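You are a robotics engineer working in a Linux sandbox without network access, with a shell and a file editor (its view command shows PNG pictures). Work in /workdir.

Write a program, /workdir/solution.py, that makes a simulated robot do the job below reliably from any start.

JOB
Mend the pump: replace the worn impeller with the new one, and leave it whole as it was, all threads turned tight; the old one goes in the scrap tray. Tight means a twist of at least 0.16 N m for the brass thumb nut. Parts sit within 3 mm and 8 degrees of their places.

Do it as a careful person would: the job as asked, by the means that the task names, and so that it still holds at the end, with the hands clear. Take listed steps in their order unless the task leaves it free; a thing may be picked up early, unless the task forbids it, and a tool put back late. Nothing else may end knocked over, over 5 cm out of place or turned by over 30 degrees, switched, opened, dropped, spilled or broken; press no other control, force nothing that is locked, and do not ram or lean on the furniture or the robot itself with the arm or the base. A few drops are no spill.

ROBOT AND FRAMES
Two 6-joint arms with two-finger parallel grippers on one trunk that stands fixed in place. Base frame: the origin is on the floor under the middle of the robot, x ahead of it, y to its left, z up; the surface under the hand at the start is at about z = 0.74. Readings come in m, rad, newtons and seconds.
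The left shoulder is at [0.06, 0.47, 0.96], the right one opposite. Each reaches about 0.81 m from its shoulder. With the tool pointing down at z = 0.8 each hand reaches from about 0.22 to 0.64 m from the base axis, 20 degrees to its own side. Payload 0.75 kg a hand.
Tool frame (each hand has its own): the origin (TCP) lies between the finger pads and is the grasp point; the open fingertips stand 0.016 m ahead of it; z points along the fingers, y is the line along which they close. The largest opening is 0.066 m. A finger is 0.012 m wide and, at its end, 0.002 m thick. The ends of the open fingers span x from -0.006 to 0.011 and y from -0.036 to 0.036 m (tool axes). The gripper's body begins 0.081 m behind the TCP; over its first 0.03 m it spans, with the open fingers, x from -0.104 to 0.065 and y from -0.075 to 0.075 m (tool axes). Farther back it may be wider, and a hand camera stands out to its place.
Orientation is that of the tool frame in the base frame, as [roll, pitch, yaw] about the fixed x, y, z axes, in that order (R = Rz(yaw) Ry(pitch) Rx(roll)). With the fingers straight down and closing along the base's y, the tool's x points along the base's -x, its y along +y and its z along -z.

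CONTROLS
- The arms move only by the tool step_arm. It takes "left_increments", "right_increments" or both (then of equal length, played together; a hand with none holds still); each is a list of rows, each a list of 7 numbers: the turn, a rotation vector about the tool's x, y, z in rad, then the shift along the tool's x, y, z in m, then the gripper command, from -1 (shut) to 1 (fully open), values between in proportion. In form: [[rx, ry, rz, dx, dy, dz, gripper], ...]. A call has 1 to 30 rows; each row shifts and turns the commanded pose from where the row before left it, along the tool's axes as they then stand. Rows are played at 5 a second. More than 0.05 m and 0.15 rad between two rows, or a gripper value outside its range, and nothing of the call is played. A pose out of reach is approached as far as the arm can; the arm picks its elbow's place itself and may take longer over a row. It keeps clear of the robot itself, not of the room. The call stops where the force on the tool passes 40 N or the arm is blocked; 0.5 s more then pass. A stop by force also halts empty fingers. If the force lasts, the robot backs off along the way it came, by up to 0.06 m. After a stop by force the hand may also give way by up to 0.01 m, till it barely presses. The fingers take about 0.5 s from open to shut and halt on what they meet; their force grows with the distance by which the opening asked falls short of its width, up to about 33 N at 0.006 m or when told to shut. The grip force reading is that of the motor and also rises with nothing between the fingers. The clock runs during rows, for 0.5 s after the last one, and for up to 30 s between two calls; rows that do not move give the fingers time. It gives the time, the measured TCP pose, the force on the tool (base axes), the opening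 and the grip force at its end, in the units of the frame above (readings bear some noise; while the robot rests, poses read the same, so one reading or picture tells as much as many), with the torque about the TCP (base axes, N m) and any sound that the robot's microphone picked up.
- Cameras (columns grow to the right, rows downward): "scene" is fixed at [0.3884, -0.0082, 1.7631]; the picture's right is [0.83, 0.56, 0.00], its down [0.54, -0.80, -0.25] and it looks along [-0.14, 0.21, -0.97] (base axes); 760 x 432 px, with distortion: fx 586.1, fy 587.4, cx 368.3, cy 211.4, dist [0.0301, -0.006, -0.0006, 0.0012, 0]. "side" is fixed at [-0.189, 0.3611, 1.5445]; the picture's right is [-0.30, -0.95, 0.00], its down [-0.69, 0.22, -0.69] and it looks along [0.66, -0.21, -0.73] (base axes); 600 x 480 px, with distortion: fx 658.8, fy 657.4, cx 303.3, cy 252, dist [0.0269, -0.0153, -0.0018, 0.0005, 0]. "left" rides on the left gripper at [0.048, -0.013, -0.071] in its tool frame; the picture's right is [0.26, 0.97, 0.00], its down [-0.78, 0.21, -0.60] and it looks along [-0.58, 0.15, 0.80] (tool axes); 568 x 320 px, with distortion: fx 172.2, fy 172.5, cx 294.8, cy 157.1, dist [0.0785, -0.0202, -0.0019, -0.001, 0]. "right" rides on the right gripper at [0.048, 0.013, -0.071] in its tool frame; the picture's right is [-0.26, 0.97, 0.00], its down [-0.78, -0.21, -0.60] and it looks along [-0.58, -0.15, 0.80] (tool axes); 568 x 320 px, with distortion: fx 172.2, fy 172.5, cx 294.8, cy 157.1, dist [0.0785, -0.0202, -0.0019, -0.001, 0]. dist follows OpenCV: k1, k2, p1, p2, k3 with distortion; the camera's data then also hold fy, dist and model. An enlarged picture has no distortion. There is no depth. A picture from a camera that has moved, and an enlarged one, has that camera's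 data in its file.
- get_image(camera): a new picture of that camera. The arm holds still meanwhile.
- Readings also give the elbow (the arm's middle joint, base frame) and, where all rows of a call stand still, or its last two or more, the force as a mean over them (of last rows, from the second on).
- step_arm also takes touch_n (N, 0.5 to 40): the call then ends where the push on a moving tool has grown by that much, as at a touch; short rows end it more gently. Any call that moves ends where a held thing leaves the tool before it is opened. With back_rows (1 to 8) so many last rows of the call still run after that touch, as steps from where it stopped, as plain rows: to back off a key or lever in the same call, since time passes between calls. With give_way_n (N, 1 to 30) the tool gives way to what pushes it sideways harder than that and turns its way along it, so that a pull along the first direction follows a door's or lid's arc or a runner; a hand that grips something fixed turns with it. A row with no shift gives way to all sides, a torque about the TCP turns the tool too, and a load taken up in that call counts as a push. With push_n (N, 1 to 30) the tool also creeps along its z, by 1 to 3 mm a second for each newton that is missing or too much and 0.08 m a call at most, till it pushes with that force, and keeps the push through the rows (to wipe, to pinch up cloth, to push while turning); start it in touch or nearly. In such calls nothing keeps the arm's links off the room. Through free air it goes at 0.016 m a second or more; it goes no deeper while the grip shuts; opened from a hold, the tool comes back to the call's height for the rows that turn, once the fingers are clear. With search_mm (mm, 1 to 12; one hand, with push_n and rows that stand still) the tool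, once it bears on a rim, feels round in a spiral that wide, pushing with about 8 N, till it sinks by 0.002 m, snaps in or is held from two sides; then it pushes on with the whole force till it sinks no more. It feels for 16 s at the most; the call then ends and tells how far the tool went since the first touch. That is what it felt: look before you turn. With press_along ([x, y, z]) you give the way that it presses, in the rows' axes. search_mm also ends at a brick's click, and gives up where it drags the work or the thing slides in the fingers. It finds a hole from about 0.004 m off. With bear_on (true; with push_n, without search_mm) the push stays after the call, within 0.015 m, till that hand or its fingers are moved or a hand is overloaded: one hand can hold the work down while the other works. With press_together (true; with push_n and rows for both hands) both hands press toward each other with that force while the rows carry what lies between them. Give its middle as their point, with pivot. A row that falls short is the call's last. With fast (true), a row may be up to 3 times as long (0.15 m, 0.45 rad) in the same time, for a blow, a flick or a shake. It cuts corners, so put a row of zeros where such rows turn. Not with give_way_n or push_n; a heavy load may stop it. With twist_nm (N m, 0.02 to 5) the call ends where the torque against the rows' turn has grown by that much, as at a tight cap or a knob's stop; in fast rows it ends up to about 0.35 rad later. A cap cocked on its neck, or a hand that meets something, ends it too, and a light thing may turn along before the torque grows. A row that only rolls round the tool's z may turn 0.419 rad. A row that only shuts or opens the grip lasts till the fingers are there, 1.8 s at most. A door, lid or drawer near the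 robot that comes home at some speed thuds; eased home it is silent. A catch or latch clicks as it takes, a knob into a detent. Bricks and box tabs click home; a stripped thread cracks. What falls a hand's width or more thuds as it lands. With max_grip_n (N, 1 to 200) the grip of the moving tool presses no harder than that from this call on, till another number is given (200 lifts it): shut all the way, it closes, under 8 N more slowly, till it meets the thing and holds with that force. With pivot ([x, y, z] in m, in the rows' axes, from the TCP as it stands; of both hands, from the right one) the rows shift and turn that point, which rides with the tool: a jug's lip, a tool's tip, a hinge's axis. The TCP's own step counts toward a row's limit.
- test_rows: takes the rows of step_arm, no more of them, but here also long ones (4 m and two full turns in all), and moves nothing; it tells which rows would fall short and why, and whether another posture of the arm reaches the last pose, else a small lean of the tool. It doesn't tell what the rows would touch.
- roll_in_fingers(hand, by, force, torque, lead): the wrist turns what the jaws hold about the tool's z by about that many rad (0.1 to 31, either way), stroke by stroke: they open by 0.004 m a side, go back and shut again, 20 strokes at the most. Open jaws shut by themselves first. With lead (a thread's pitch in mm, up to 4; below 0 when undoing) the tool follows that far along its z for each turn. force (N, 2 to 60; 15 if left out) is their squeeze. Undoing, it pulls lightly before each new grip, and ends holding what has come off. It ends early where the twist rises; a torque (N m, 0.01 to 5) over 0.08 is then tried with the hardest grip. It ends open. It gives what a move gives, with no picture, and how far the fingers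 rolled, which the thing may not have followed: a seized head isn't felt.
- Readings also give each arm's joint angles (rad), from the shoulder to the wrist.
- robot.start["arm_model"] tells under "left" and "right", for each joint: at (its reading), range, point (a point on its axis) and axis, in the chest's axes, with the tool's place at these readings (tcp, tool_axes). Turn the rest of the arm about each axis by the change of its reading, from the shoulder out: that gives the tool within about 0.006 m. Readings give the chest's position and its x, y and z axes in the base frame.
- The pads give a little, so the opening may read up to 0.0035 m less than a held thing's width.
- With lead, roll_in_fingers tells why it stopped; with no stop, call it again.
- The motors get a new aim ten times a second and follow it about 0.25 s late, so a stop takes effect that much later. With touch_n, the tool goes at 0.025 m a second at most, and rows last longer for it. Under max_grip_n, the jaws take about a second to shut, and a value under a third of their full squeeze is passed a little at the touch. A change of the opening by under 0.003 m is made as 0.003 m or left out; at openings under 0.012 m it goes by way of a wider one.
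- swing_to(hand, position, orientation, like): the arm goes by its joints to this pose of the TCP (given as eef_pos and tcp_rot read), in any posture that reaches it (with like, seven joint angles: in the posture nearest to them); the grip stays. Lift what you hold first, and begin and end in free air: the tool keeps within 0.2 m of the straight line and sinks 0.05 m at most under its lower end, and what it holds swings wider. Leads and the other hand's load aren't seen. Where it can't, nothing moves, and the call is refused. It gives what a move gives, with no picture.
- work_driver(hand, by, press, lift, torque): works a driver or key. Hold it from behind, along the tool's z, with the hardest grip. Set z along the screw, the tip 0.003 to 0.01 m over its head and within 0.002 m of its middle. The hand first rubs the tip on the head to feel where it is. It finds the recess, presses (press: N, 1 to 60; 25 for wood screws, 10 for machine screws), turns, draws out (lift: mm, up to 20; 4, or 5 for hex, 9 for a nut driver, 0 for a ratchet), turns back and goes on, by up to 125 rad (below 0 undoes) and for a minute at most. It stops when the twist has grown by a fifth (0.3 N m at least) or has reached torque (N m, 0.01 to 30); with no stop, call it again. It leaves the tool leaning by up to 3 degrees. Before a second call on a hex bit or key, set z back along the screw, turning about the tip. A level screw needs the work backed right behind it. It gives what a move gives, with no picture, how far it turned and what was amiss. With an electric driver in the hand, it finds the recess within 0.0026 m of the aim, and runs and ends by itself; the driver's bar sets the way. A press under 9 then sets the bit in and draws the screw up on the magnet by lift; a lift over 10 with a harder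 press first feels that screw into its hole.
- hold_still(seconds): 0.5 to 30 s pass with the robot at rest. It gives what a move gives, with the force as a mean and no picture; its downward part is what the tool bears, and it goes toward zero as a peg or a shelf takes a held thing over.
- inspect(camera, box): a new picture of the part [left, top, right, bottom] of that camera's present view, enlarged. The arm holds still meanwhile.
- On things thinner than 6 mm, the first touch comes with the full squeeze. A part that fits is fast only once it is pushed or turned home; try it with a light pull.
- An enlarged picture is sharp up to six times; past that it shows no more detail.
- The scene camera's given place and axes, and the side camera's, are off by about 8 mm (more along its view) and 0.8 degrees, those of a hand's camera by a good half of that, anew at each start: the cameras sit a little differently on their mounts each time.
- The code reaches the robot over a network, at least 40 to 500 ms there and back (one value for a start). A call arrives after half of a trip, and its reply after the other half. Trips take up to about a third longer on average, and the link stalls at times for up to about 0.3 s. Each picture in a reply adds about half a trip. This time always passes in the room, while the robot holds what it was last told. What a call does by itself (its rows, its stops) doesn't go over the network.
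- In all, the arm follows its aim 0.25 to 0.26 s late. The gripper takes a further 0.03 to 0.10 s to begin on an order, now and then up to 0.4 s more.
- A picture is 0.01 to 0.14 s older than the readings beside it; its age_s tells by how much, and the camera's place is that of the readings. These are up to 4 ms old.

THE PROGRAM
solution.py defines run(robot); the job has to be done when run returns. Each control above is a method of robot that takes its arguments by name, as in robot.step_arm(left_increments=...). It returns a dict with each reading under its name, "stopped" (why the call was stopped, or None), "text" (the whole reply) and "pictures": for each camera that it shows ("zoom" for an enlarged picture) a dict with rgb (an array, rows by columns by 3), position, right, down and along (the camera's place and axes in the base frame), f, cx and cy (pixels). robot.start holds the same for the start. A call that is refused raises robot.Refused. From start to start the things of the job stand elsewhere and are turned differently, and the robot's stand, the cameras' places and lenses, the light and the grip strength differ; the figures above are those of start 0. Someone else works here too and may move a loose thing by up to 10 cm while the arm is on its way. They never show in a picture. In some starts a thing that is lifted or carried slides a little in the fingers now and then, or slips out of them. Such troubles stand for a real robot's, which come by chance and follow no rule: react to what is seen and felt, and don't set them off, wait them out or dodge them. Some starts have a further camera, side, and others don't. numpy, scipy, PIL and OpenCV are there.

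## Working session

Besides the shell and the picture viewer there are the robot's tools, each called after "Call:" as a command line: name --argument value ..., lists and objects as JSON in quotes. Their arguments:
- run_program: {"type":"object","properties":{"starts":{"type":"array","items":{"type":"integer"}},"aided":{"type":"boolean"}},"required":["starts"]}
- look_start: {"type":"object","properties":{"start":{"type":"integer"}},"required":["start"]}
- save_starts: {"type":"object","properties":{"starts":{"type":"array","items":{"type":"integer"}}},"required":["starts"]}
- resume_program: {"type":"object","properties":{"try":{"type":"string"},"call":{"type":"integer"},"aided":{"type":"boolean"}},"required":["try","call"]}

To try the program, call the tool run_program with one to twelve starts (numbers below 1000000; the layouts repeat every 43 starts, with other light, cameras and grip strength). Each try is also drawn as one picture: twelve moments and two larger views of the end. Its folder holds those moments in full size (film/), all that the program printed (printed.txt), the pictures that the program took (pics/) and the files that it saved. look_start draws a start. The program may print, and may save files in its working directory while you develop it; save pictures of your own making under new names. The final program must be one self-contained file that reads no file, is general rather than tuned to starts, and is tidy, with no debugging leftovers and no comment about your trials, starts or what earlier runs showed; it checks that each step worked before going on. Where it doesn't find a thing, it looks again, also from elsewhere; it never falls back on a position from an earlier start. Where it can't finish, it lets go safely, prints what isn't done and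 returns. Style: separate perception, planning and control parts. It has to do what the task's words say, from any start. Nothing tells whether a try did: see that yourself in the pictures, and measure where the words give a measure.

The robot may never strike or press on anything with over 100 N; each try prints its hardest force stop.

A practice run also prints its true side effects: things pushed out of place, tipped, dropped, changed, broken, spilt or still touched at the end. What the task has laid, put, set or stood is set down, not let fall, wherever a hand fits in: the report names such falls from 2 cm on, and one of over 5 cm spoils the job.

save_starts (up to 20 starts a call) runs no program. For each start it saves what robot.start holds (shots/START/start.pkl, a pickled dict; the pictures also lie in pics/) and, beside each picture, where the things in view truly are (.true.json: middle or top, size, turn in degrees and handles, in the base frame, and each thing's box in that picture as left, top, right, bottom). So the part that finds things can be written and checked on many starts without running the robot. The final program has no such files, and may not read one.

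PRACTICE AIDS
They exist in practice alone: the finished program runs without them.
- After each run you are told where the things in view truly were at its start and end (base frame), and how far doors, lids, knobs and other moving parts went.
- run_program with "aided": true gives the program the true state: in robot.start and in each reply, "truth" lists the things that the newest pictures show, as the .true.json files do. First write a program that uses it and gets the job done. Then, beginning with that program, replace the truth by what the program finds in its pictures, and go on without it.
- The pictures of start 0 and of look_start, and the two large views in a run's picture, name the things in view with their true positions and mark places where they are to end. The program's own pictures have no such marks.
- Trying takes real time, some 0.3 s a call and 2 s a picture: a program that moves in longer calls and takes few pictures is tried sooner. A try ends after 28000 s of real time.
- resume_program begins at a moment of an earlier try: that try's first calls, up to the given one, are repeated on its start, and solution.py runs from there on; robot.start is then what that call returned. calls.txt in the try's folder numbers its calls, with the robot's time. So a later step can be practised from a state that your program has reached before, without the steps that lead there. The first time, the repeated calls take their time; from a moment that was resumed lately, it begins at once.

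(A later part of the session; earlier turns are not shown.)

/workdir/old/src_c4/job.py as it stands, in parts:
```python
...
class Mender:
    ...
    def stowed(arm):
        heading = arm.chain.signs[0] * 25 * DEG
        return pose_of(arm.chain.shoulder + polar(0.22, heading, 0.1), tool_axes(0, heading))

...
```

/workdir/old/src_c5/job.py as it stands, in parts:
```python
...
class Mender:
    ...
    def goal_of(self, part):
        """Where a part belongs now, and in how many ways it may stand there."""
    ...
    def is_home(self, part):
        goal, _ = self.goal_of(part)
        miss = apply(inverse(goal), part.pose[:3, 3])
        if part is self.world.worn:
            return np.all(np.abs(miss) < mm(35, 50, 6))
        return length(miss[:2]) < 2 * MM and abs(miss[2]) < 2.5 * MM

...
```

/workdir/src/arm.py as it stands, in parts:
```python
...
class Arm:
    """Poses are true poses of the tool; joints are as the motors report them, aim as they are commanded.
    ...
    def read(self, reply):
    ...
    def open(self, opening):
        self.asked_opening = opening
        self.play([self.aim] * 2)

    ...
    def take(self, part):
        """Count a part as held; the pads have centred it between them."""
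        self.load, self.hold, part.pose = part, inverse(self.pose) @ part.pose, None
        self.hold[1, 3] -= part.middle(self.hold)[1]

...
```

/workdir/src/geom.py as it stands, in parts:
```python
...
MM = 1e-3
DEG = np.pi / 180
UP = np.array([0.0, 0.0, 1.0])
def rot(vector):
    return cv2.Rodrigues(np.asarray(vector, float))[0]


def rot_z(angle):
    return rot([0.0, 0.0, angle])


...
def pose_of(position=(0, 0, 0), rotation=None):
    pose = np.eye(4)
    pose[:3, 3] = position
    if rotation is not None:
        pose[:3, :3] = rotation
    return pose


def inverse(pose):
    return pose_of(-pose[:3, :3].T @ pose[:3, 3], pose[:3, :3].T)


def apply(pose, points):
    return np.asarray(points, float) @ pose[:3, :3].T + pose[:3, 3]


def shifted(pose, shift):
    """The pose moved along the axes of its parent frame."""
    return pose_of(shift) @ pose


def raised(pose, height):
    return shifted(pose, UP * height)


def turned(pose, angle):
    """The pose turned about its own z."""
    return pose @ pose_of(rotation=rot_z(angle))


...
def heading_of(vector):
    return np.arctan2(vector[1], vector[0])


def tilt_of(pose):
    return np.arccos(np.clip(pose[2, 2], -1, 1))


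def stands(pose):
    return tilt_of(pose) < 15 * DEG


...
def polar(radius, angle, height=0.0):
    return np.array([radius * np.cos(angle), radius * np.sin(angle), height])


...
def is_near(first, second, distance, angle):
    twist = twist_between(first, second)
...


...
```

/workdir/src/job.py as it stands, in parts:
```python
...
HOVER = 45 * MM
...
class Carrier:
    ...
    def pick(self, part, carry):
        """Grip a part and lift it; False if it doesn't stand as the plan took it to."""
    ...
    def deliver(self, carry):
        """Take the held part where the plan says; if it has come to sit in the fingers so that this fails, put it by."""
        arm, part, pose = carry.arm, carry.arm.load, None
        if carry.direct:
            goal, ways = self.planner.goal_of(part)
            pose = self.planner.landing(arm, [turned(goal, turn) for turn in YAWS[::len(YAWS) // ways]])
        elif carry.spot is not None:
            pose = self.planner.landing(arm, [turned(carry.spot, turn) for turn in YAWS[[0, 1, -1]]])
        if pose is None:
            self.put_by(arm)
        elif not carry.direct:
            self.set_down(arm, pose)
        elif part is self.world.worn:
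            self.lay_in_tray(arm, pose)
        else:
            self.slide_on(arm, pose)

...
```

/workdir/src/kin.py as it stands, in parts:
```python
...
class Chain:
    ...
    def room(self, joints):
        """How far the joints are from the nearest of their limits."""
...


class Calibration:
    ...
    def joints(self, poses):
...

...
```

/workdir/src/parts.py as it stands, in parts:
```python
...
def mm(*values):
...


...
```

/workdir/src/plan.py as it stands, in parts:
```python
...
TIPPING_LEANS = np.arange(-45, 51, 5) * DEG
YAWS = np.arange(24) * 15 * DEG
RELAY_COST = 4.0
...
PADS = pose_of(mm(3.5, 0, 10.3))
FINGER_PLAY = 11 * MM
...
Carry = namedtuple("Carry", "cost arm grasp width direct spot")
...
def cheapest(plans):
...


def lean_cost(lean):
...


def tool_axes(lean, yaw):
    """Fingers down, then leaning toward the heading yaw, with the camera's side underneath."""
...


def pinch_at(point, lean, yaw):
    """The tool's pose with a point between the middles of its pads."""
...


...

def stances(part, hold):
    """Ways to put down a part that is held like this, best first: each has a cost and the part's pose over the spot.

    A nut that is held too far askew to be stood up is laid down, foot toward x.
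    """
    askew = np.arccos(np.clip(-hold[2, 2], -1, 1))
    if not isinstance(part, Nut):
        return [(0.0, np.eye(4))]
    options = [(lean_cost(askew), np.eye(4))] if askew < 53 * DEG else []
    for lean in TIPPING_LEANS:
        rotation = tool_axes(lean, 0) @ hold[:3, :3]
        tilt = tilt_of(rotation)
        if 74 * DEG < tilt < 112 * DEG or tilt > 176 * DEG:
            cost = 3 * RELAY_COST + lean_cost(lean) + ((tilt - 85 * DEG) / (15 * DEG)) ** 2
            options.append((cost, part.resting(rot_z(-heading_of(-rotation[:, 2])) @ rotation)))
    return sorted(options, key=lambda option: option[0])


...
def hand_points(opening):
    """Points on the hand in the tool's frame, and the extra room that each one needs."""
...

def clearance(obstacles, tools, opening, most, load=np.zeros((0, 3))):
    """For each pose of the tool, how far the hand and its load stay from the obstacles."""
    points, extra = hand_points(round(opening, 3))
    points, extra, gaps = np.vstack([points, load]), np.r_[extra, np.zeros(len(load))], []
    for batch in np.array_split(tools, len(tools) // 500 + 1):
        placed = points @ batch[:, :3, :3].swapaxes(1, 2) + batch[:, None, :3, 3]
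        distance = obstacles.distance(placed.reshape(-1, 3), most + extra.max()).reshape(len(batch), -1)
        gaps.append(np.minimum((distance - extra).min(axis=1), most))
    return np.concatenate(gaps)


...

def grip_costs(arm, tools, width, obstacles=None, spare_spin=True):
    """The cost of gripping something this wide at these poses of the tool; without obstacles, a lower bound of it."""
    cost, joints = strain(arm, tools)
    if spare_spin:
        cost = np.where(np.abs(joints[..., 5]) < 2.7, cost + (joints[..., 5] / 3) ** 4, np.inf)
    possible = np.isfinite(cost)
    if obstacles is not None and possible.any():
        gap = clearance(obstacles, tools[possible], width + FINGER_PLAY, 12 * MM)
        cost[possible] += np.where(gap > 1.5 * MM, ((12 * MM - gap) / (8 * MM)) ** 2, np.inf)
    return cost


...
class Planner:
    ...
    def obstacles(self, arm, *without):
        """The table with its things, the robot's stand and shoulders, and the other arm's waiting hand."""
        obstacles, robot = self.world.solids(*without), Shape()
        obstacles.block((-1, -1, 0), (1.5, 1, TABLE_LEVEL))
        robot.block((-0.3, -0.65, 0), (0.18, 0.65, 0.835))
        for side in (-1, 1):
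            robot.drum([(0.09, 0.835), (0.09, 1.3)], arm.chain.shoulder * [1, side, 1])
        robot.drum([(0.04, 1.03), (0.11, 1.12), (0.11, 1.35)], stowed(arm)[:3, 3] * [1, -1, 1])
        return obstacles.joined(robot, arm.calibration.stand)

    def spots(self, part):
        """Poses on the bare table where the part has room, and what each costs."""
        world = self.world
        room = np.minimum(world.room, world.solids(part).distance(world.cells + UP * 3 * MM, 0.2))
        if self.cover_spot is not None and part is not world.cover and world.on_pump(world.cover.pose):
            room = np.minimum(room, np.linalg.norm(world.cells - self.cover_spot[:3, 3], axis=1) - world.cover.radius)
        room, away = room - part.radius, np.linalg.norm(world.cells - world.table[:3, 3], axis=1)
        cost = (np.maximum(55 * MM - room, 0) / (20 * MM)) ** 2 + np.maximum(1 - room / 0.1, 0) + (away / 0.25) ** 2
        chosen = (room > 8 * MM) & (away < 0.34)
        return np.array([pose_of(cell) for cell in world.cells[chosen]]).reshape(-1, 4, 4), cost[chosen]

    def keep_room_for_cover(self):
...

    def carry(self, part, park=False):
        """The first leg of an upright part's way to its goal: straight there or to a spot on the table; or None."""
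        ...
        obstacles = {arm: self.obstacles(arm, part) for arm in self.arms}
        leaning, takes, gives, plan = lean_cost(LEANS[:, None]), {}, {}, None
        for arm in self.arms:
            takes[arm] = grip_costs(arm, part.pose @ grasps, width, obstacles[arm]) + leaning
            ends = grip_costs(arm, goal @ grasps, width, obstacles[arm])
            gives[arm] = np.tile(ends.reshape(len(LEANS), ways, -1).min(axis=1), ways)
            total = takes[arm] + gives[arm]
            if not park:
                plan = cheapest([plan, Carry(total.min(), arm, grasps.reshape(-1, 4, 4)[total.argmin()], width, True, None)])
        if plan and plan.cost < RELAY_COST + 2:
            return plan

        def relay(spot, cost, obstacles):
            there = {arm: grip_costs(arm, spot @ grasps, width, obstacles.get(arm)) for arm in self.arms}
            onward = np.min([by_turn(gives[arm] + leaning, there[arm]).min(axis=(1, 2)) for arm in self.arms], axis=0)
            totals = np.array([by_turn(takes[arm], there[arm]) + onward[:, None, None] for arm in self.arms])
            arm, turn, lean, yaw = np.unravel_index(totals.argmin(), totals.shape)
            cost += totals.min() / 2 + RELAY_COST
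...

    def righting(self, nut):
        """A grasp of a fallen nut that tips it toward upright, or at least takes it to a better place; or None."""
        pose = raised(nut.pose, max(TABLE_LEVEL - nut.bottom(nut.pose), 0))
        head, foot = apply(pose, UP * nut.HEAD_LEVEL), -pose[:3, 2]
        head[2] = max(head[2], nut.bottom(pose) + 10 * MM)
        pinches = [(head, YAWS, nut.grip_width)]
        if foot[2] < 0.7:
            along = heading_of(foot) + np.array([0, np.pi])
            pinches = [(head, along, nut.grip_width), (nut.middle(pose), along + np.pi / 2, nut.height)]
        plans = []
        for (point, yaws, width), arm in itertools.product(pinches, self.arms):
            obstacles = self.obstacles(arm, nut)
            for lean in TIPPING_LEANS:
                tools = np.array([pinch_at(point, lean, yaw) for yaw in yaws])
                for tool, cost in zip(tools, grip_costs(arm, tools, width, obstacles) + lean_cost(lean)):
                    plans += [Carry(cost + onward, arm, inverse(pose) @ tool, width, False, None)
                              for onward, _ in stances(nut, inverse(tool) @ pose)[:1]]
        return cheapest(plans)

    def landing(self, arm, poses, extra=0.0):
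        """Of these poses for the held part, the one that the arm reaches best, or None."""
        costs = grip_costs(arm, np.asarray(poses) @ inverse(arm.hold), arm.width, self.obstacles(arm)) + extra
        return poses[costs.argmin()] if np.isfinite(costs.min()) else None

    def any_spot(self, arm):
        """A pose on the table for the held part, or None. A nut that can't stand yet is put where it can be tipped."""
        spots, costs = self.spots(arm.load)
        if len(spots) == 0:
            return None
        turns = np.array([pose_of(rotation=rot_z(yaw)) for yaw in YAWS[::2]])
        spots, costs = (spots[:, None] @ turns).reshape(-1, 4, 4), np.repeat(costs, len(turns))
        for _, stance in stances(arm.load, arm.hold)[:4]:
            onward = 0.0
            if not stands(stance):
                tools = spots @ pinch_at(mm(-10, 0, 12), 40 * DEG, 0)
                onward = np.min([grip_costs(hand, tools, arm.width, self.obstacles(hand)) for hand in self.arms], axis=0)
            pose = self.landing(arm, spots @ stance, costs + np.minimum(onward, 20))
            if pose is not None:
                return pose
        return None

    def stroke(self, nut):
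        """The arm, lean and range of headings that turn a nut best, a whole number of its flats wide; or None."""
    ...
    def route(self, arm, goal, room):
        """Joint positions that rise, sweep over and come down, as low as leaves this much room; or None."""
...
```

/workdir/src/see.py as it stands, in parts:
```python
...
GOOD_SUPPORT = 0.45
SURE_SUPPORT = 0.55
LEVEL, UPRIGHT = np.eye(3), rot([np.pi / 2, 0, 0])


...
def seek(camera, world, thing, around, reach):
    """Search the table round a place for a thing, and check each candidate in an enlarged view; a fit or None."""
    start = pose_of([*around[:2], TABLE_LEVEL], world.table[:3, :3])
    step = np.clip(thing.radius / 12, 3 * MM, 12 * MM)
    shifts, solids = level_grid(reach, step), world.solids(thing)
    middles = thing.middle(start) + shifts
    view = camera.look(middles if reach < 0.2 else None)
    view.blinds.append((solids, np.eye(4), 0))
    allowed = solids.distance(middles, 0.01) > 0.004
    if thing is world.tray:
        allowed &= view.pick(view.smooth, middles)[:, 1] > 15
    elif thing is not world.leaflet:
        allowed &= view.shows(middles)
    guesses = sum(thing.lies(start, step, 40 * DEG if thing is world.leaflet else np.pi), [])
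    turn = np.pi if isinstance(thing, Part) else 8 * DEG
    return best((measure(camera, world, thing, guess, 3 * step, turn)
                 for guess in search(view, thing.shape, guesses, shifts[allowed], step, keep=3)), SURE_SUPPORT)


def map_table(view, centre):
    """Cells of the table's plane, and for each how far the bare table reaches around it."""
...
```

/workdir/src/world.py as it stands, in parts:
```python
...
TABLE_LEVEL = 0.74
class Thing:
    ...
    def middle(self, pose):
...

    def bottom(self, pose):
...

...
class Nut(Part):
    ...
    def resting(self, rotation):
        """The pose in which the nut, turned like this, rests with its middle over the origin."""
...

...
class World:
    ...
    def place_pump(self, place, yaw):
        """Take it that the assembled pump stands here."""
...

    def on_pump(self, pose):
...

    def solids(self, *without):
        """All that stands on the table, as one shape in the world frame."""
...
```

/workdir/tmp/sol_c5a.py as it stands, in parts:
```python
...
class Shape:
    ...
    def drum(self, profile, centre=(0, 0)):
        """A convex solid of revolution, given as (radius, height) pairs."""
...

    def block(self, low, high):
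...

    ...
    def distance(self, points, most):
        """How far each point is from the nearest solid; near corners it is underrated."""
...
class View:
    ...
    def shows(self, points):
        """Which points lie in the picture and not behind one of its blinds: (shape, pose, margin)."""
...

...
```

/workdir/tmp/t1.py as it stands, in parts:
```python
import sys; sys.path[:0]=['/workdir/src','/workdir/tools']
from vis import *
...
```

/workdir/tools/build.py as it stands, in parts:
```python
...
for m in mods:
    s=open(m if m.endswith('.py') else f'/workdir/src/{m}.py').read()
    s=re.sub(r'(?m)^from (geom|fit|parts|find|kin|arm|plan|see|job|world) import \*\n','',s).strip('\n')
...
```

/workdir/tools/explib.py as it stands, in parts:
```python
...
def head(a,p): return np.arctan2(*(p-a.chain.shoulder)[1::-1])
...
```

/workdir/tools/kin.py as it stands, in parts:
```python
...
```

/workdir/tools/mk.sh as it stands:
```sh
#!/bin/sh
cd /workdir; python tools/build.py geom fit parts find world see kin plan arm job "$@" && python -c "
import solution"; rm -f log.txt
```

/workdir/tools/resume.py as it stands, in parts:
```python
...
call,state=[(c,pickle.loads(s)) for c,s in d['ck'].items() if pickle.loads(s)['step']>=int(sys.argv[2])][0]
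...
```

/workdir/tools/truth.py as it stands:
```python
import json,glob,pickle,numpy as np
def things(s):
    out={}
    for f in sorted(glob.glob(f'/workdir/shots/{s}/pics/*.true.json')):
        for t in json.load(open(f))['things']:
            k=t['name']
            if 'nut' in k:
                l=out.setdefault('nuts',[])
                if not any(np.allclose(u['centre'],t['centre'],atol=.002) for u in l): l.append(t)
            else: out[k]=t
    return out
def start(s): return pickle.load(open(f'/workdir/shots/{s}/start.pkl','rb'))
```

```bash
cd /workdir; cat > tools/sub.py <<'E'
def sub(path,a,b):
    path='/workdir/src/'+path+'.py'; s=open(path).read(); assert s.count(a)==1,(path,a,s.count(a)); open(path,'w').write(s.replace(a,b))
E
python - <<'E'
import sys; sys.path.insert(0,'/workdir/tools')
from sub import sub
sub('job','''"""Take the held part where the plan says; if it has come to sit in the fingers so that this fails, put it by."""''','''"""Take the held part where the plan says; if the way it sits in the fingers rules that out, put it by."""''')
sub('plan','''                plan = cheapest([plan, Carry(total.min(), arm, grasps.reshape(-1, 4, 4)[total.argmin()], width, True, None)])
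''','''                grasp = grasps.reshape(-1, 4, 4)[total.argmin()]
                plan = cheapest([plan, Carry(total.min(), arm, grasp, width, True, None)])
''')
sub('plan','''                onward = np.min([grip_costs(hand, tools, arm.width, self.obstacles(hand)) for hand in self.arms], axis=0)
            pose = self.landing(arm, spots @ stance, costs + np.minimum(onward, 20))
''','''                onward = np.min([grip_costs(one, tools, arm.width, self.obstacles(one)) for one in self.arms], axis=0)
            pose = self.landing(arm, spots @ stance, costs + np.minimum(onward, 20))
''')
sub('see','''    allowed = solids.distance(middles, 0.01) > 0.004
    if thing is world.tray:
        allowed &= view.pick(view.smooth, middles)[:, 1] > 15
    elif thing is not world.leaflet:
        allowed &= view.shows(middles)
''','''    if thing is world.tray:
        allowed = view.pick(view.smooth, middles + mm(42, 0, 0))[:, 1] > TRAY_REDNESS
    else:
        allowed = (solids.distance(middles, 0.01) > 0.004) & (view.shows(middles) | (thing is world.leaflet))
''')
sub('see','''SURE_SUPPORT = 0.55
''','''SURE_SUPPORT = 0.55
TRAY_REDNESS = 15
''')
E
cat > tmp/p1.py <<'E'
import sys,time; sys.path[:0]=['/workdir/src','/workdir/tools']
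import pickle
from job import *
from truth import things,start
np.set_printoptions(suppress=True,precision=3,linewidth=200)
D=pickle.load(open('/workdir/tmp/stowed.pkl','rb'))
class R: pass
def setup(s):
    st=start(s); t=things(s); r=R(); r.start=st; arms=[Arm(r,x) for x in ('left','right')]
    for a in arms: a.joints=a.chain.inverse(stowed(a))
    w=World(); w.place_pump(t['worn impeller']['centre'][:2],(t['worn impeller']['yaw']+90)*DEG)
    P=lambda k,o=90:pose_of([*t[k]['centre'][:2],.74],rot_z((t[k]['yaw']+o)*DEG))
    w.tray.pose=P('scrap tray'); w.new.pose=P('new impeller')
    if 'spa pump leaflet' in t: w.leaflet.pose=P('spa pump leaflet')
    if s in D:
        v=D[s][0]; v.blinds=[]; w.cells,w.room=map_table(v,w.table[:3,3])
    else:
        g=np.arange(-27,28)*.016; w.cells=w.table[:3,3]+np.stack(np.meshgrid(g,g,[0]),-1).reshape(-1,3); w.room=w.cells[:,0]-.21
    return w,Planner(w,arms)
def go(p,arm,goal,out):
    for a in p.arms:
        if a is not arm and not is_near(a.pose,stowed(a),.01,.1): 
            if (p.route(a,stowed(a),.02) or p.route(a,stowed(a),.01)) is None: out.append('NOSTOW')
            a.joints=a.chain.inverse(stowed(a))
    path=p.route(arm,goal,.02) or p.route(arm,goal,.01)
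    if path is None: out.append('NOROUTE')
    elif arm.chain.room(np.array(path)).min()<.03: out.append('LIMIT%.2f'%arm.chain.room(np.array(path)).min())
    arm.joints=arm.calibration.joints(goal)
def leg(p,part,c,out):
    a=c.arm; a.width=c.width; a.opening=a.asked_opening=c.width+.011; go(p,a,raised(part.pose@c.grasp,HOVER),out)
    a.joints=a.calibration.joints(part.pose@c.grasp); a.take(part); a.joints=a.calibration.joints(raised(a.pose,.035)); a.opening=c.width; a.asked_opening=0
    if c.direct:
        g,ways=p.goal_of(part); pose=p.landing(a,[turned(g,t) for t in YAWS[::24//ways]])
    else: pose=None if c.spot is None else p.landing(a,[c.spot])
    if pose is None: pose=p.any_spot(a); out.append('any')
    if pose is None: out.append('NOSPOT'); a.load=None; return False
    go(p,a,raised(pose,.04)@inverse(a.hold),out); part.pose=pose; a.load=None; a.opening=a.asked_opening=c.width+.011; return True
def lean(c): return round(np.degrees(np.arctan2(c.grasp[2,0]*-1,-c.grasp[2,2])))
def bring(p,part,out,park=False):
    for i in range(4):
        if not p.world.on_pump(part.pose) if park else p.is_home(part): return
        c=p.carry(part,park)
        if c is None: out.append(part.name[:4]+' NONE'); return
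        out.append('%s:%s%d %.1f%s'%(part.name[:2],c.arm.side[0],lean(c),c.cost,'' if c.spot is None else '@%d,%d'%tuple(c.spot[:2,3]*100)))
        leg(p,part,c,out)
def strip(s,out):
    w,p=setup(s); p.keep_room_for_cover()
    for n in w.nuts:
        k=p.stroke(n); out.append('S%s%d/%d %.1f'%(k.arm.side[0],round(k.lean/DEG),round((k.high-k.low)/DEG),k.cost) if k else 'S NONE'); n.pose=raised(n.pose,.006); bring(p,n,out,True)
    bring(p,w.cover,out,True); bring(p,w.worn,out); bring(p,w.new,out); bring(p,w.cover,out); return w,p
if __name__=='__main__':
  for s in map(int,sys.argv[1:]):
    out=[]; t0=time.time(); w,p=strip(s,out)
    for n in w.nuts: bring(p,n,out)
    print(s,' | '.join(out),'%.0fs'%(time.time()-t0),flush=True)
E
(python tmp/p1.py 0 1 2 4 > tmp/a.txt 2>&1 &  python tmp/p1.py 5 8 21 43 > tmp/b.txt 2>&1; wait); cat tmp/a.txt tmp/b.txt
```

```text
0 Sl0/315 2.3 | fa:l0 4.8@37,16 | Sl0/315 2.3 | le:l0 4.8@43,22 | Sl0/315 2.3 | ri:l-10 5.4@29,45 | co:l5 9.0@30,2 | wo:l20 1.1 | ne:l10 0.5 | co:l5 0.0 | fa:l0 0.0 | le:l0 0.0 | ri:l-10 0.2 17s
1 Sl0/315 2.3 | fa:l5 5.0@30,1 | Sl0/315 2.3 | le:l0 5.0@51,28 | Sl0/315 2.3 | ri:l-5 5.4@25,7 | co:l0 7.7@37,31 | wo:r45 5.4 | ne:l5 0.8 | co:l0 0.0 | fa:l5 0.1 | le:l0 0.0 | ri:l-5 0.2 16s
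2 Sl20/135 5.2 | fa:l15 5.5@29,6 | Sl0/315 2.3 | le:l5 4.9@27,14 | Sl5/180 4.1 | ri:l15 5.4@29,-1 | co:l10 5.4@35,33 | wo:r40 4.1 | ne:r20 7.0@37,-5 | ne:l25 1.6 | co:l10 0.2 | fa:l15 0.7 | le:l5 0.1 | ri:l15 0.5 23s
4 Sl25/90 7.1 | fa:r25 6.2@40,-13 | Sl0/315 2.7 | le:l15 5.6@51,12 | Sr0/315 2.7 | ri:r10 5.0@32,-13 | co:l20 6.0@41,23 | wo:r15 0.9 | ne:l20 1.0 | co:l20 0.7 | fa:r25 1.5 | le:l15 0.6 | ri:r10 0.2 25s
5 Sl25/45 13.2 | fa:r30 7.3@29,-2 | Sl15/135 4.8 | le:l15 5.2@29,7 | Sr15/135 4.8 | ri:r15 5.2@46,-13 | co:l25 7.0@32,23 | wo:r20 1.5 | ne:l25 1.5 | co:l25 1.4 | fa:r30 2.5 | le:l15 0.4 | ri:r15 0.4 28s
8 Sl0/315 2.3 | fa:l5 4.8@30,30 | Sl0/315 2.3 | le:l5 5.0@30,1 | Sl0/315 2.3 | ri:l5 5.4@54,31 | co:l0 5.4@41,38 | wo:r45 5.4 | ne:l5 0.2 | co:l0 0.0 | fa:l5 0.0 | le:l5 0.1 | ri:l5 0.0 19s
21 Sl25/90 7.1 | fa:r25 6.2@41,-13 | Sl0/315 2.7 | le:l10 5.6@45,13 | Sr0/315 2.7 | ri:r10 5.0@33,-13 | co:l20 6.0@33,21 | wo:r15 0.9 | ne:l10 2.4 | co:l20 0.7 | fa:r25 1.5 | le:l10 0.2 | ri:r10 0.2 23s
43 Sl0/315 2.3 | fa:l0 4.7@36,15 | Sl0/315 2.3 | le:l0 4.8@42,22 | Sl0/315 2.3 | ri:l0 4.9@30,10 | co:l15 6.8@33,-3 | wo:l20 1.1 | ne:l10 0.5 | co:l15 0.6 | fa:l0 0.0 | le:l0 0.0 | ri:l0 0.0 19s
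```

```bash
cd /workdir; cat > tmp/p2.py <<'E'
from p1 import *
rng=np.random.default_rng(int(sys.argv[1]))
for s in map(int,sys.argv[2:]):
    w,p=strip(s,[]); homes=[n.pose for n in w.nuts]
    for trial in range(7):
        k=trial%3; n=w.nuts[k]; out=[]; t0=time.time()
        Rm=rot_z(rng.uniform(0,6.3))@rot([0,np.pi if rng.random()<.3 else 78*DEG,0]); d=polar(1,rng.uniform(0,6.3)); obs=w.solids(n); obs.block((-0.3,-.65,0),(.175,.65,.83)); hit=False
        for r in np.arange(0,rng.uniform(.04,.14),.002):
            q=shifted(n.resting(Rm),homes[k][:3,3]+d*r)
            if obs.distance(apply(q,n.corners),.01).min()<.0003: hit=True; break
            n.pose=q
        out.append('t%.0f %s %s'%(tilt_of(n.pose)/DEG,(n.middle(n.pose)[:2]*100).round(),'AGAINST' if hit else ''))
        for i in range(5):
            if stands(n.pose): break
            c=p.righting(n)
            if c is None: out.append('NONE'); break
            out.append('%s w%.0f lean%.0f c%.1f'%(c.arm.side[0],c.width*1e3,180-tilt_of(n.pose@c.grasp)/DEG,c.cost))
            if not leg(p,n,c,out): break
            out.append('-> t%.0f'%(tilt_of(n.pose)/DEG))
            if 70*DEG<tilt_of(n.pose)<120*DEG: n.pose=shifted(n.resting(rot_z(heading_of(n.pose[:3,2]))@rot([0,78*DEG,0])),[*n.middle(n.pose)[:2],.74])
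        print(s,' '.join(x for x in out if x!='any'),'%.0fs'%(time.time()-t0),flush=True); n.pose=homes[k]
E
cd tmp; (python p2.py 1 0 1 2 4 > a.txt 2>&1 &  python p2.py 2 5 8 21 17 > b.txt 2>&1; wait); cat a.txt b.txt
```

```text
0 t78 [41. 22.] AGAINST l w22 lean5 c12.5 -> t83 l w22 lean30 c5.8 -> t0 3s
0 t78 [47. 17.] AGAINST l w22 lean35 c5.6 -> t0 2s
0 t180 [30. 36.]  l w22 lean35 c20.2 -> t105 l w22 lean40 c7.8 -> t0 6s
0 t78 [35. 22.] AGAINST NONE 0s
0 t78 [45. 29.]  l w22 lean5 c12.6 -> t83 l w22 lean35 c5.9 -> t0 4s
0 t180 [19. 46.] AGAINST NONE 1s
0 t78 [31. 15.]  l w22 lean25 c6.1 -> t0 2s
1 t78 [26.  1.]  l w22 lean30 c5.9 -> t78 l w22 lean35 c5.8 -> t0 5s
1 t78 [46. 23.] AGAINST l w22 lean20 c13.7 -> t88 l w22 lean35 c5.6 -> t0 4s
1 t78 [21.  9.]  l w22 lean15 c13.8 -> t78 l w22 lean35 c5.6 -> t0 6s
1 t78 [25. -2.]  l w22 lean15 c13.1 -> t88 r w22 lean35 c5.7 -> t0 6s
1 t78 [40. 28.]  l w22 lean20 c13.5 -> t88 l w22 lean35 c5.6 -> t0 6s
1 t78 [21. -3.]  l w22 lean40 c6.8 -> t0 2s
1 t78 [32.  6.]  r w22 lean25 c14.3 -> t88 l w22 lean35 c5.7 -> t0 8s
2 t78 [36.  0.]  r w22 lean35 c6.1 -> t0 4s
2 t180 [21.  5.]  l w22 lean35 c19.8 -> t100 l w22 lean35 c5.6 -> t0 8s
2 t180 [31.  5.] AGAINST r w22 lean45 c19.7 -> t100 l w22 lean40 c5.6 -> t0 10s
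2 t78 [34. 13.]  NONE 0s
2 t78 [24. 12.]  l w33 lean15 c13.8 -> t78 l w22 lean35 c5.6 -> t0 5s
2 t78 [ 35. -13.]  r w22 lean40 c5.9 -> t0 3s
2 t180 [30.  0.]  r w22 lean45 c20.1 -> t100 l w22 lean35 c5.8 -> t0 8s
4 t180 [ 43. -19.]  r w22 lean35 c19.9 -> t105 r w22 lean35 c6.4 -> t0 8s
4 t78 [50.  7.]  NONE 0s
4 t180 [32. -8.] AGAINST r w22 lean40 c19.7 -> t100 r w22 lean35 c5.9 -> t0 9s
4 t78 [35. -9.] AGAINST r w33 lean40 c16.4 -> t81 r w22 lean35 c5.8 -> t0 6s
4 t78 [58.  5.]  l w33 lean40 c16.7 -> t81 l w22 lean35 c5.6 -> t0 7s
4 t78 [ 27. -15.]  r w22 lean30 c5.8 -> t0 3s
4 t180 [40. -9.]  r w22 lean35 c19.7 -> t105 r w22 lean35 c6.4 -> t0 8s
5 t180 [31. -7.]  r w22 lean35 c19.5 -> t100 r w22 lean35 c5.9 -> t0 6s
5 t78 [31. 11.]  l w22 lean25 c6.7 -> t78 l w22 lean35 c5.6 -> t0 6s
5 t78 [ 42. -16.]  r w22 lean0 c12.7 -> t83 r w22 lean35 c5.6 -> t0 6s
5 t78 [20.  2.]  NONE 0s
5 t78 [25. 11.]  l w22 lean35 c6.2 -> t0 3s
5 t78 [ 56. -21.]  r w22 lean30 c8.2 -> t78 r w22 lean35 c5.7 -> t0 7s
5 t78 [19. -1.] AGAINST NONE 0s
8 t180 [34. 42.]  l w22 lean35 c19.5 -> t100 l w22 lean35 c5.6 -> t0 7s
8 t78 [26. -5.]  r w33 lean5 c13.2 -> t78 l w22 lean35 c5.7 -> t0 8s
8 t78 [60. 26.]  l w22 lean35 c5.7 -> t0 3s
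8 t78 [34. 24.] AGAINST l w33 lean40 c16.4 -> t81 l w22 lean35 c5.6 -> t0 7s
8 t78 [25.  0.]  r w33 lean10 c13.5 -> t78 l w22 lean35 c5.7 -> t0 8s
8 t180 [52. 24.]  l w22 lean35 c19.6 -> t100 l w22 lean40 c5.8 -> t0 8s
8 t78 [20. 39.]  l w22 lean40 c5.7 -> t0 4s
21 t78 [ 37. -10.]  r w22 lean20 c15.1 -> t78 r w22 lean35 c5.8 -> t0 5s
21 t180 [41. 11.]  l w22 lean35 c19.5 -> t100 l w22 lean35 c5.6 -> t0 5s
21 t78 [41. -9.]  r w33 lean30 c14.9 -> t80 r w22 lean40 c6.2 -> t0 6s
21 t78 [ 37. -14.] AGAINST r w22 lean40 c5.9 -> t0 3s
21 t78 [40.  9.] AGAINST l w22 lean30 c15.6 -> t93 l w22 lean35 c5.6 -> t0 6s
21 t180 [ 30. -22.]  r w22 lean35 c19.5 -> t100 r w22 lean30 c6.5 -> t0 7s
21 t180 [ 53. -19.]  r w22 lean35 c19.6 -> t100 r w22 lean30 c6.5 -> t0 6s
17 t180 [ 65. -15.]  r w22 lean45 c20.1 -> t100 l w22 lean35 c5.6 -> t0 9s
17 t180 [ 39. -19.]  r w22 lean35 c19.5 -> t100 l w22 lean35 c5.6 -> t0 10s
17 t180 [ 46. -19.]  r w22 lean35 c19.5 -> t100 r w22 lean35 c5.7 -> t0 5s
17 t180 [ 57. -11.]  r w22 lean40 c19.6 -> t100 l w22 lean35 c5.6 -> t0 6s
17 t78 [ 26. -23.]  r w22 lean10 c13.0 -> t88 r w22 lean35 c6.1 -> t0 4s
17 t78 [ 57. -21.]  r w33 lean15 c14.0 -> t78 r w22 lean35 c5.6 -> t0 3s
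17 t78 [ 58. -13.]  r w22 lean35 c5.6 -> t0 1s
```

```bash
cd /workdir; cat > tmp/p3.py <<'E'
from p1 import *
import plan
rng=np.random.default_rng(1)
def feas(p,n,rolls,dare,yawoff=(0,)):
    pose=n.pose; head,foot=apply(pose,UP*n.HEAD_LEVEL),-pose[:3,2]; head[2]=max(head[2],n.bottom(pose)+.01)
    pinches=[(head,YAWS,n.grip_width)]
    if foot[2]<.7:
        al=heading_of(foot)+np.array([0,np.pi]); pinches=[(head,al,n.grip_width),(n.middle(pose),al+np.pi/2,n.height)]
    hp=plan.hand_points; plan.hand_points=lambda o:(hp(o)[0],np.maximum(hp(o)[1]-dare,0)); ok=False
    for (pt,yaws,wd),arm in itertools.product(pinches,p.arms):
        T=np.array([pose_of(pt,rot(polar(r,y))@tool_axes(l,y))@pose_of([0,0,-.003*(r!=0)])@inverse(PADS) for l in TIPPING_LEANS for y in yaws for r in rolls])
        ok|=np.isfinite(grip_costs(arm,T,wd,p.obstacles(arm,n))).any()
    plan.hand_points=hp; return ok
tot=[]
for s in map(int,sys.argv[1:]):
    w,p=strip(s,[]); homes=[n.pose for n in w.nuts]; res=[]
    for trial in range(90):
        k=trial%3; n=w.nuts[k]
        Rm=rot_z(rng.uniform(0,6.3))@rot([0,np.pi if rng.random()<.3 else 78*DEG,0]); d=polar(1,rng.uniform(0,6.3)); obs=w.solids(n); obs.block((-0.3,-.65,0),(.175,.65,.83))
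        for r in np.arange(0,rng.uniform(.04,.14),.002):
            q=shifted(n.resting(Rm),homes[k][:3,3]+d*r)
            if obs.distance(apply(q,n.corners),.01).min()<.0003: break
            n.pose=q
        a=feas(p,n,[0],0)
        res.append([a]*4 if a else [a,feas(p,n,np.array([0,-15,15])*DEG,0),feas(p,n,[0],.006),feas(p,n,np.array([0,-15,15])*DEG,.006)])
        if not res[-1][-1]: print('  ',s,'t%.0f'%(tilt_of(n.pose)/DEG),(n.middle(n.pose)[:2]*100).round(),'rel pump',(apply(inverse(w.table),n.middle(n.pose))[:2]*100).round(),'head %.0f'%(heading_of(n.pose[:3,2])/DEG))
        n.pose=homes[k]
    print(s,np.mean(res,0),flush=True)
E
cd tmp; (python p3.py 0 1 2 4 > a.txt 2>&1 &  python p3.py 5 8 21 17 > b.txt 2>&1; wait); cat a.txt b.txt
```

```text
   0 t180 [19. 46.] rel pump [ 8. 19.] head -89
   0 t78 [20. 37.] rel pump [ 2. 12.] head -135
   0 t78 [19. 44.] rel pump [ 7. 18.] head -57
   0 t78 [47. 17.] rel pump [  7. -21.] head -117
   0 t78 [25. 38.] rel pump [7. 9.] head 136
   0 t78 [39. 10.] rel pump [ -3. -20.] head -9
   0 t78 [33. 49.] rel pump [20. 11.] head 107
   0 t78 [19. 53.] rel pump [13. 23.] head -172
   0 t78 [20. 43.] rel pump [ 7. 17.] head -165
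   0 t78 [34. 47.] rel pump [20.  9.] head 126
0 [0.744 0.833 0.8   0.889]
   1 t78 [20. 14.] rel pump [-18.  -1.] head 159
   1 t78 [27.  5.] rel pump [-11. -10.] head 71
   1 t78 [20. 12.] rel pump [-18.  -3.] head 139
   1 t78 [19.  7.] rel pump [-19.  -8.] head -102
   1 t78 [19. 15.] rel pump [-19.   0.] head 112
   1 t78 [20.  3.] rel pump [-18. -12.] head -167
   1 t78 [19.  5.] rel pump [-18. -10.] head -125
   1 t78 [19.  4.] rel pump [-18. -11.] head -169
   1 t78 [19. 10.] rel pump [-19.  -5.] head -58
1 [0.767 0.844 0.856 0.9  ]
   2 t78 [19. 17.] rel pump [-24.   7.] head -71
   2 t78 [29. 11.] rel pump [-14.   1.] head 72
   2 t78 [19. -8.] rel pump [-24. -18.] head 87
   2 t78 [19. 11.] rel pump [-24.   1.] head 77
   2 t78 [19. 10.] rel pump [-24.   0.] head -88
   2 t78 [20. 16.] rel pump [-23.   6.] head 167
   2 t180 [19. 15.] rel pump [-24.   5.] head -17
   2 t78 [19. 16.] rel pump [-24.   6.] head 74
2 [0.822 0.889 0.889 0.911]
   4 t78 [46.  5.] rel pump [8. 5.] head -129
   4 t78 [47. -0.] rel pump [ 9. -0.] head -172
   4 t78 [60.  5.] rel pump [22.  5.] head -90
   4 t78 [54.  2.] rel pump [16.  2.] head -130
4 [0.856 0.922 0.889 0.956]
   5 t78 [ 39. -20.] rel pump [ -4. -20.] head -135
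   5 t78 [30.  4.] rel pump [-13.   4.] head 68
   5 t78 [ 49. -21.] rel pump [  6. -21.] head 12
   5 t180 [19.  5.] rel pump [-24.   5.] head -136
5 [0.878 0.922 0.911 0.956]
   8 t78 [19. 36.] rel pump [-19.  21.] head -102
   8 t78 [39. -5.] rel pump [  1. -20.] head -134
   8 t78 [20.  6.] rel pump [-18.  -9.] head -142
8 [0.9   0.922 0.944 0.967]
   21 t78 [53.  4.] rel pump [15.  4.] head 103
   21 t78 [52.  2.] rel pump [14.  2.] head 150
   21 t78 [ 38. -20.] rel pump [ -0. -20.] head -62
21 [0.878 0.956 0.911 0.967]
   17 t78 [ 47. -29.] rel pump [  9. -24.] head -145
   17 t78 [ 20. -18.] rel pump [-18. -13.] head 129
17 [0.933 0.978 0.956 0.978]
```

```bash
cd /workdir; python - <<'E'
import sys; sys.path.insert(0,'/workdir/tools')
from sub import sub
s=open('/workdir/src/plan.py').read()
a=s.index('    def righting(self, nut):'); b=s.index('    def landing(')
s=s[:a]+'''    def righting(self, nut, daring=0.0):
        """A grasp of a fallen nut that tips it toward upright, or at least takes it to a better place; or None."""
        pose, plans = raised(nut.pose, max(TABLE_LEVEL - nut.bottom(nut.pose), 0)), []
        for arm in self.arms:
            obstacles = self.obstacles(arm, nut)
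            for frame, yaws, width, extra in fallen_pinches(nut, pose):
                tools = frame @ np.array([[pinch_at((0, 0, 0), lean, yaw) for yaw in yaws] for lean in TIPPING_LEANS])
                costs = grip_costs(arm, tools, width, obstacles, daring=daring) + lean_cost(TIPPING_LEANS[:, None])
                for tool, cost in zip(tools[np.isfinite(costs)], costs[np.isfinite(costs)]):
                    plans += [Carry(cost + extra + onward, arm, inverse(pose) @ tool, width, False, None)
                              for onward, _ in stances(nut, inverse(tool) @ pose)[:1]]
        return cheapest(plans) or (None if daring else self.righting(nut, 6 * MM))

'''+s[b:]
open('/workdir/src/plan.py','w').write(s)
sub('plan','''def stances(part, hold):''','''def fallen_pinches(nut, pose):
    """Ways to grip a fallen nut: a frame between the pads, the hand's headings in it, the width and an extra cost.

    It is taken across its head; where it lies in a tight place, also from a little aside or by its ends.
    """
    head, foot = apply(pose, UP * nut.HEAD_LEVEL), -pose[:3, 2]
    if foot[2] > 0.7:
        return [(pose_of([*head[:2], nut.bottom(pose) + 10 * MM]), YAWS, nut.grip_width, 0.0)]
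    along = heading_of(foot) + np.array([0, np.pi])
    aside = [(pose_of(head + UP * 3 * MM, rot(foot * side * 15 * DEG)), along, nut.grip_width, 9.0) for side in (-1, 1)]
    return [(pose_of(head), along, nut.grip_width, 0.0), *aside,
            (pose_of(nut.middle(pose)), along + np.pi / 2, nut.height, 2.0)]


def stances(part, hold):''')
sub('plan','''    askew = np.arccos(np.clip(-hold[2, 2], -1, 1))
    if not isinstance(part, Nut):
        return [(0.0, np.eye(4))]
    options = [(lean_cost(askew), np.eye(4))] if askew < 53 * DEG else []
''','''    if not isinstance(part, Nut):
        return [(0.0, np.eye(4))]
    askew = np.pi - tilt_of(hold)
    options = [(lean_cost(askew) + RELAY_COST * (askew > 45 * DEG), np.eye(4))] if askew < 53 * DEG else []
''')
sub('plan','''def clearance(obstacles, tools, opening, most, load=np.zeros((0, 3))):
    """For each pose of the tool, how far the hand and its load stay from the obstacles."""
    points, extra = hand_points(round(opening, 3))
    points, extra, gaps = np.vstack([points, load]), np.r_[extra, np.zeros(len(load))], []
''','''def clearance(obstacles, tools, opening, most, load=np.zeros((0, 3)), daring=0.0):
    """For each pose of the tool, how far the hand and its load stay from the obstacles. daring cuts the extra room."""
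    points, extra = hand_points(round(opening, 3))
    points, extra, gaps = np.vstack([points, load]), np.r_[np.maximum(extra - daring, 0), np.zeros(len(load))], []
''')
sub('plan','obstacles=None, spare_spin=True):','obstacles=None, spare_spin=True, daring=0.0):')
sub('plan','width + FINGER_PLAY, 12 * MM)','width + FINGER_PLAY, 12 * MM, daring=daring)')
sub('plan','''        obstacles.block((-1, -1, 0), (1.5, 1, TABLE_LEVEL))
''','''        obstacles.block((-1, -1, 0), (1.5, 1, TABLE_LEVEL))
        obstacles.drum([(63 * MM, TABLE_LEVEL), (63 * MM, self.world.pump[2, 3] - 2 * MM)], self.world.pump[:2, 3])
''')
sub('plan','''        cost = (np.maximum(55 * MM - room, 0) / (20 * MM)) ** 2 + np.maximum(1 - room / 0.1, 0) + (away / 0.25) ** 2
''','''        cost = (np.maximum(55 * MM - room, 0) / (20 * MM)) ** 2 + np.maximum(0.12 - room, 0) / 0.05 + (away / 0.25) ** 2
''')
E
awk 'length>120' src/*.py; cd tmp;  (python p1.py 0 1 2 4 > a.txt 2>&1; python p2.py 1 0 2 >> a.txt 2>&1 ) &  (python p1.py 5 8 21 43 > b.txt 2>&1; python p2.py 2 5 21 >> b.txt 2>&1 ) ; wait; cat a.txt b.txt
```

```text
0 Sl0/315 2.3 | fa:l0 5.6@43,22 | Sl0/315 2.3 | le:l0 5.6@37,16 | Sl0/315 2.3 | ri:l-15 6.3@27,45 | co:l5 10.2@30,2 | wo:l20 1.1 | ne:l10 0.7 | co:l5 0.0 | fa:l0 0.0 | le:l0 0.0 | ri:l-15 0.4 17s
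1 Sl0/315 2.3 | fa:l5 5.9@30,1 | Sl0/315 2.3 | le:l0 5.8@51,28 | Sl0/315 2.3 | ri:l-5 6.4@25,7 | co:l0 8.9@37,31 | wo:r45 5.4 | ne:l5 0.9 | co:l0 0.0 | fa:l5 0.2 | le:l0 0.0 | ri:l-5 0.2 19s
2 Sl20/135 5.2 | fa:l15 6.3@29,6 | Sl0/315 2.3 | le:l5 5.7@27,15 | Sl5/180 4.1 | ri:l15 6.3@29,-1 | co:l10 6.1@35,33 | wo:r40 4.1 | ne:r20 8.0@37,-5 | ne:l25 1.6 | co:l10 0.2 | fa:l15 0.7 | le:l5 0.1 | ri:l15 0.5 19s
4 Sl25/90 7.1 | fa:r25 7.1@43,-15 | Sl0/315 2.7 | le:l10 6.1@49,13 | Sr0/315 2.7 | ri:r10 5.8@30,-15 | co:l20 6.7@40,28 | wo:r15 0.9 | ne:l20 1.0 | co:l20 0.7 | fa:r25 1.5 | le:l10 0.3 | ri:r10 0.2 23s
0 t78 [49. 29.] AGAINST l w22 lean35 c5.9 -> t0 2s
0 t78 [40. 11.] AGAINST l w22 lean25 c10.2 -> t78 l w22 lean35 c5.6 -> t0 3s
0 t180 [28. 37.] AGAINST l w22 lean30 c20.4 -> t110 l w22 lean40 c7.8 -> t0 7s
0 t78 [41. 31.]  l w22 lean30 c14.8 -> t93 l w22 lean35 c5.9 -> t0 4s
0 t78 [39. 23.]  l w33 lean15 c16.1 -> t78 l w22 lean35 c5.6 -> t0 3s
0 t180 [19. 46.] AGAINST NONE 0s
0 t78 [37. 21.]  l w22 lean35 c6.0 -> t0 2s
2 t78 [24.  5.]  l w22 lean15 c13.6 -> t78 l w22 lean35 c5.6 -> t0 4s
2 t78 [20.  8.] AGAINST NONE 0s
2 t78 [25. -1.]  l w22 lean35 c7.2 -> t0 2s
2 t78 [24.  2.]  l w22 lean25 c14.2 -> t88 l w22 lean35 c5.6 -> t0 4s
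2 t78 [19. 15.] AGAINST NONE 0s
2 t78 [ 25. -13.]  r w22 lean35 c5.8 -> t0 3s
2 t78 [31. 10.]  l w33 lean20 c16.4 -> t79 l w22 lean35 c5.6 -> t0 7s
5 Sl25/45 13.2 | fa:r30 8.1@29,-2 | Sl15/135 4.8 | le:l15 6.0@56,28 | Sr15/135 4.8 | ri:r15 6.0@43,-15 | co:l25 7.8@35,29 | wo:r20 1.5 | ne:l25 1.5 | co:l25 1.4 | fa:r30 2.5 | le:l15 0.4 | ri:r15 0.4 27s
8 Sl0/315 2.3 | fa:l5 5.4@30,31 | Sl0/315 2.3 | le:l0 5.9@30,1 | Sl0/315 2.3 | ri:l-5 6.4@30,39 | co:l0 6.0@48,39 | wo:r45 5.4 | ne:l5 0.2 | co:l0 0.0 | fa:l5 0.0 | le:l5 0.2 | ri:l-5 0.1 22s
21 Sl25/90 7.1 | fa:r25 7.1@41,-13 | Sl0/315 2.7 | le:l10 6.6@45,13 | Sr0/315 2.7 | ri:r10 5.8@33,-13 | co:l20 6.8@33,23 | wo:r15 0.9 | ne:l25 2.8 | co:l20 0.8 | fa:r25 1.5 | le:l10 0.2 | ri:r10 0.2 19s
43 Sl0/315 2.3 | fa:l0 5.5@36,15 | Sl0/315 2.3 | le:l0 5.5@42,22 | Sl0/315 2.3 | ri:l0 5.7@30,10 | co:l15 7.8@33,-3 | wo:l20 1.1 | ne:l10 0.7 | co:l15 0.6 | fa:l0 0.0 | le:l0 0.0 | ri:l0 0.0 18s
5 t180 [31. -7.]  r w22 lean35 c19.5 -> t100 l w22 lean35 c5.7 -> t0 6s
5 t78 [58. 32.]  l w22 lean35 c5.6 -> t0 1s
5 t78 [ 39. -17.]  r w22 lean0 c12.7 -> t83 r w22 lean35 c5.6 -> t0 6s
5 t78 [20.  2.]  NONE 0s
5 t78 [52. 32.]  l w22 lean0 c12.4 -> t83 r w22 lean40 c5.8 -> t0 8s
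5 t78 [ 53. -22.]  r w22 lean5 c13.9 -> t83 r w22 lean35 c5.9 -> t0 5s
5 t78 [19. -1.] AGAINST NONE 0s
21 t180 [44. -8.] AGAINST r w22 lean35 c19.6 -> t105 r w22 lean35 c6.5 -> t0 6s
21 t78 [42.  9.] AGAINST l w22 lean25 c14.4 -> t88 l w22 lean35 c5.6 -> t0 4s
21 t78 [ 39. -20.]  r w33 lean0 c15.0 -> t78 r w22 lean40 c6.4 -> t0 5s
21 t78 [ 46. -21.]  r w22 lean35 c6.4 -> t0 2s
21 t78 [39. 13.]  l w22 lean20 c13.5 -> t88 l w22 lean35 c5.6 -> t0 4s
21 t180 [ 31. -22.]  r w22 lean35 c19.5 -> t100 r w22 lean35 c6.5 -> t0 6s
21 t78 [36. -8.] AGAINST r w22 lean45 c7.1 -> t0 3s
```

```bash
cd /workdir; tools/mk.sh tools/debug.py
```

```text
(no output)
```

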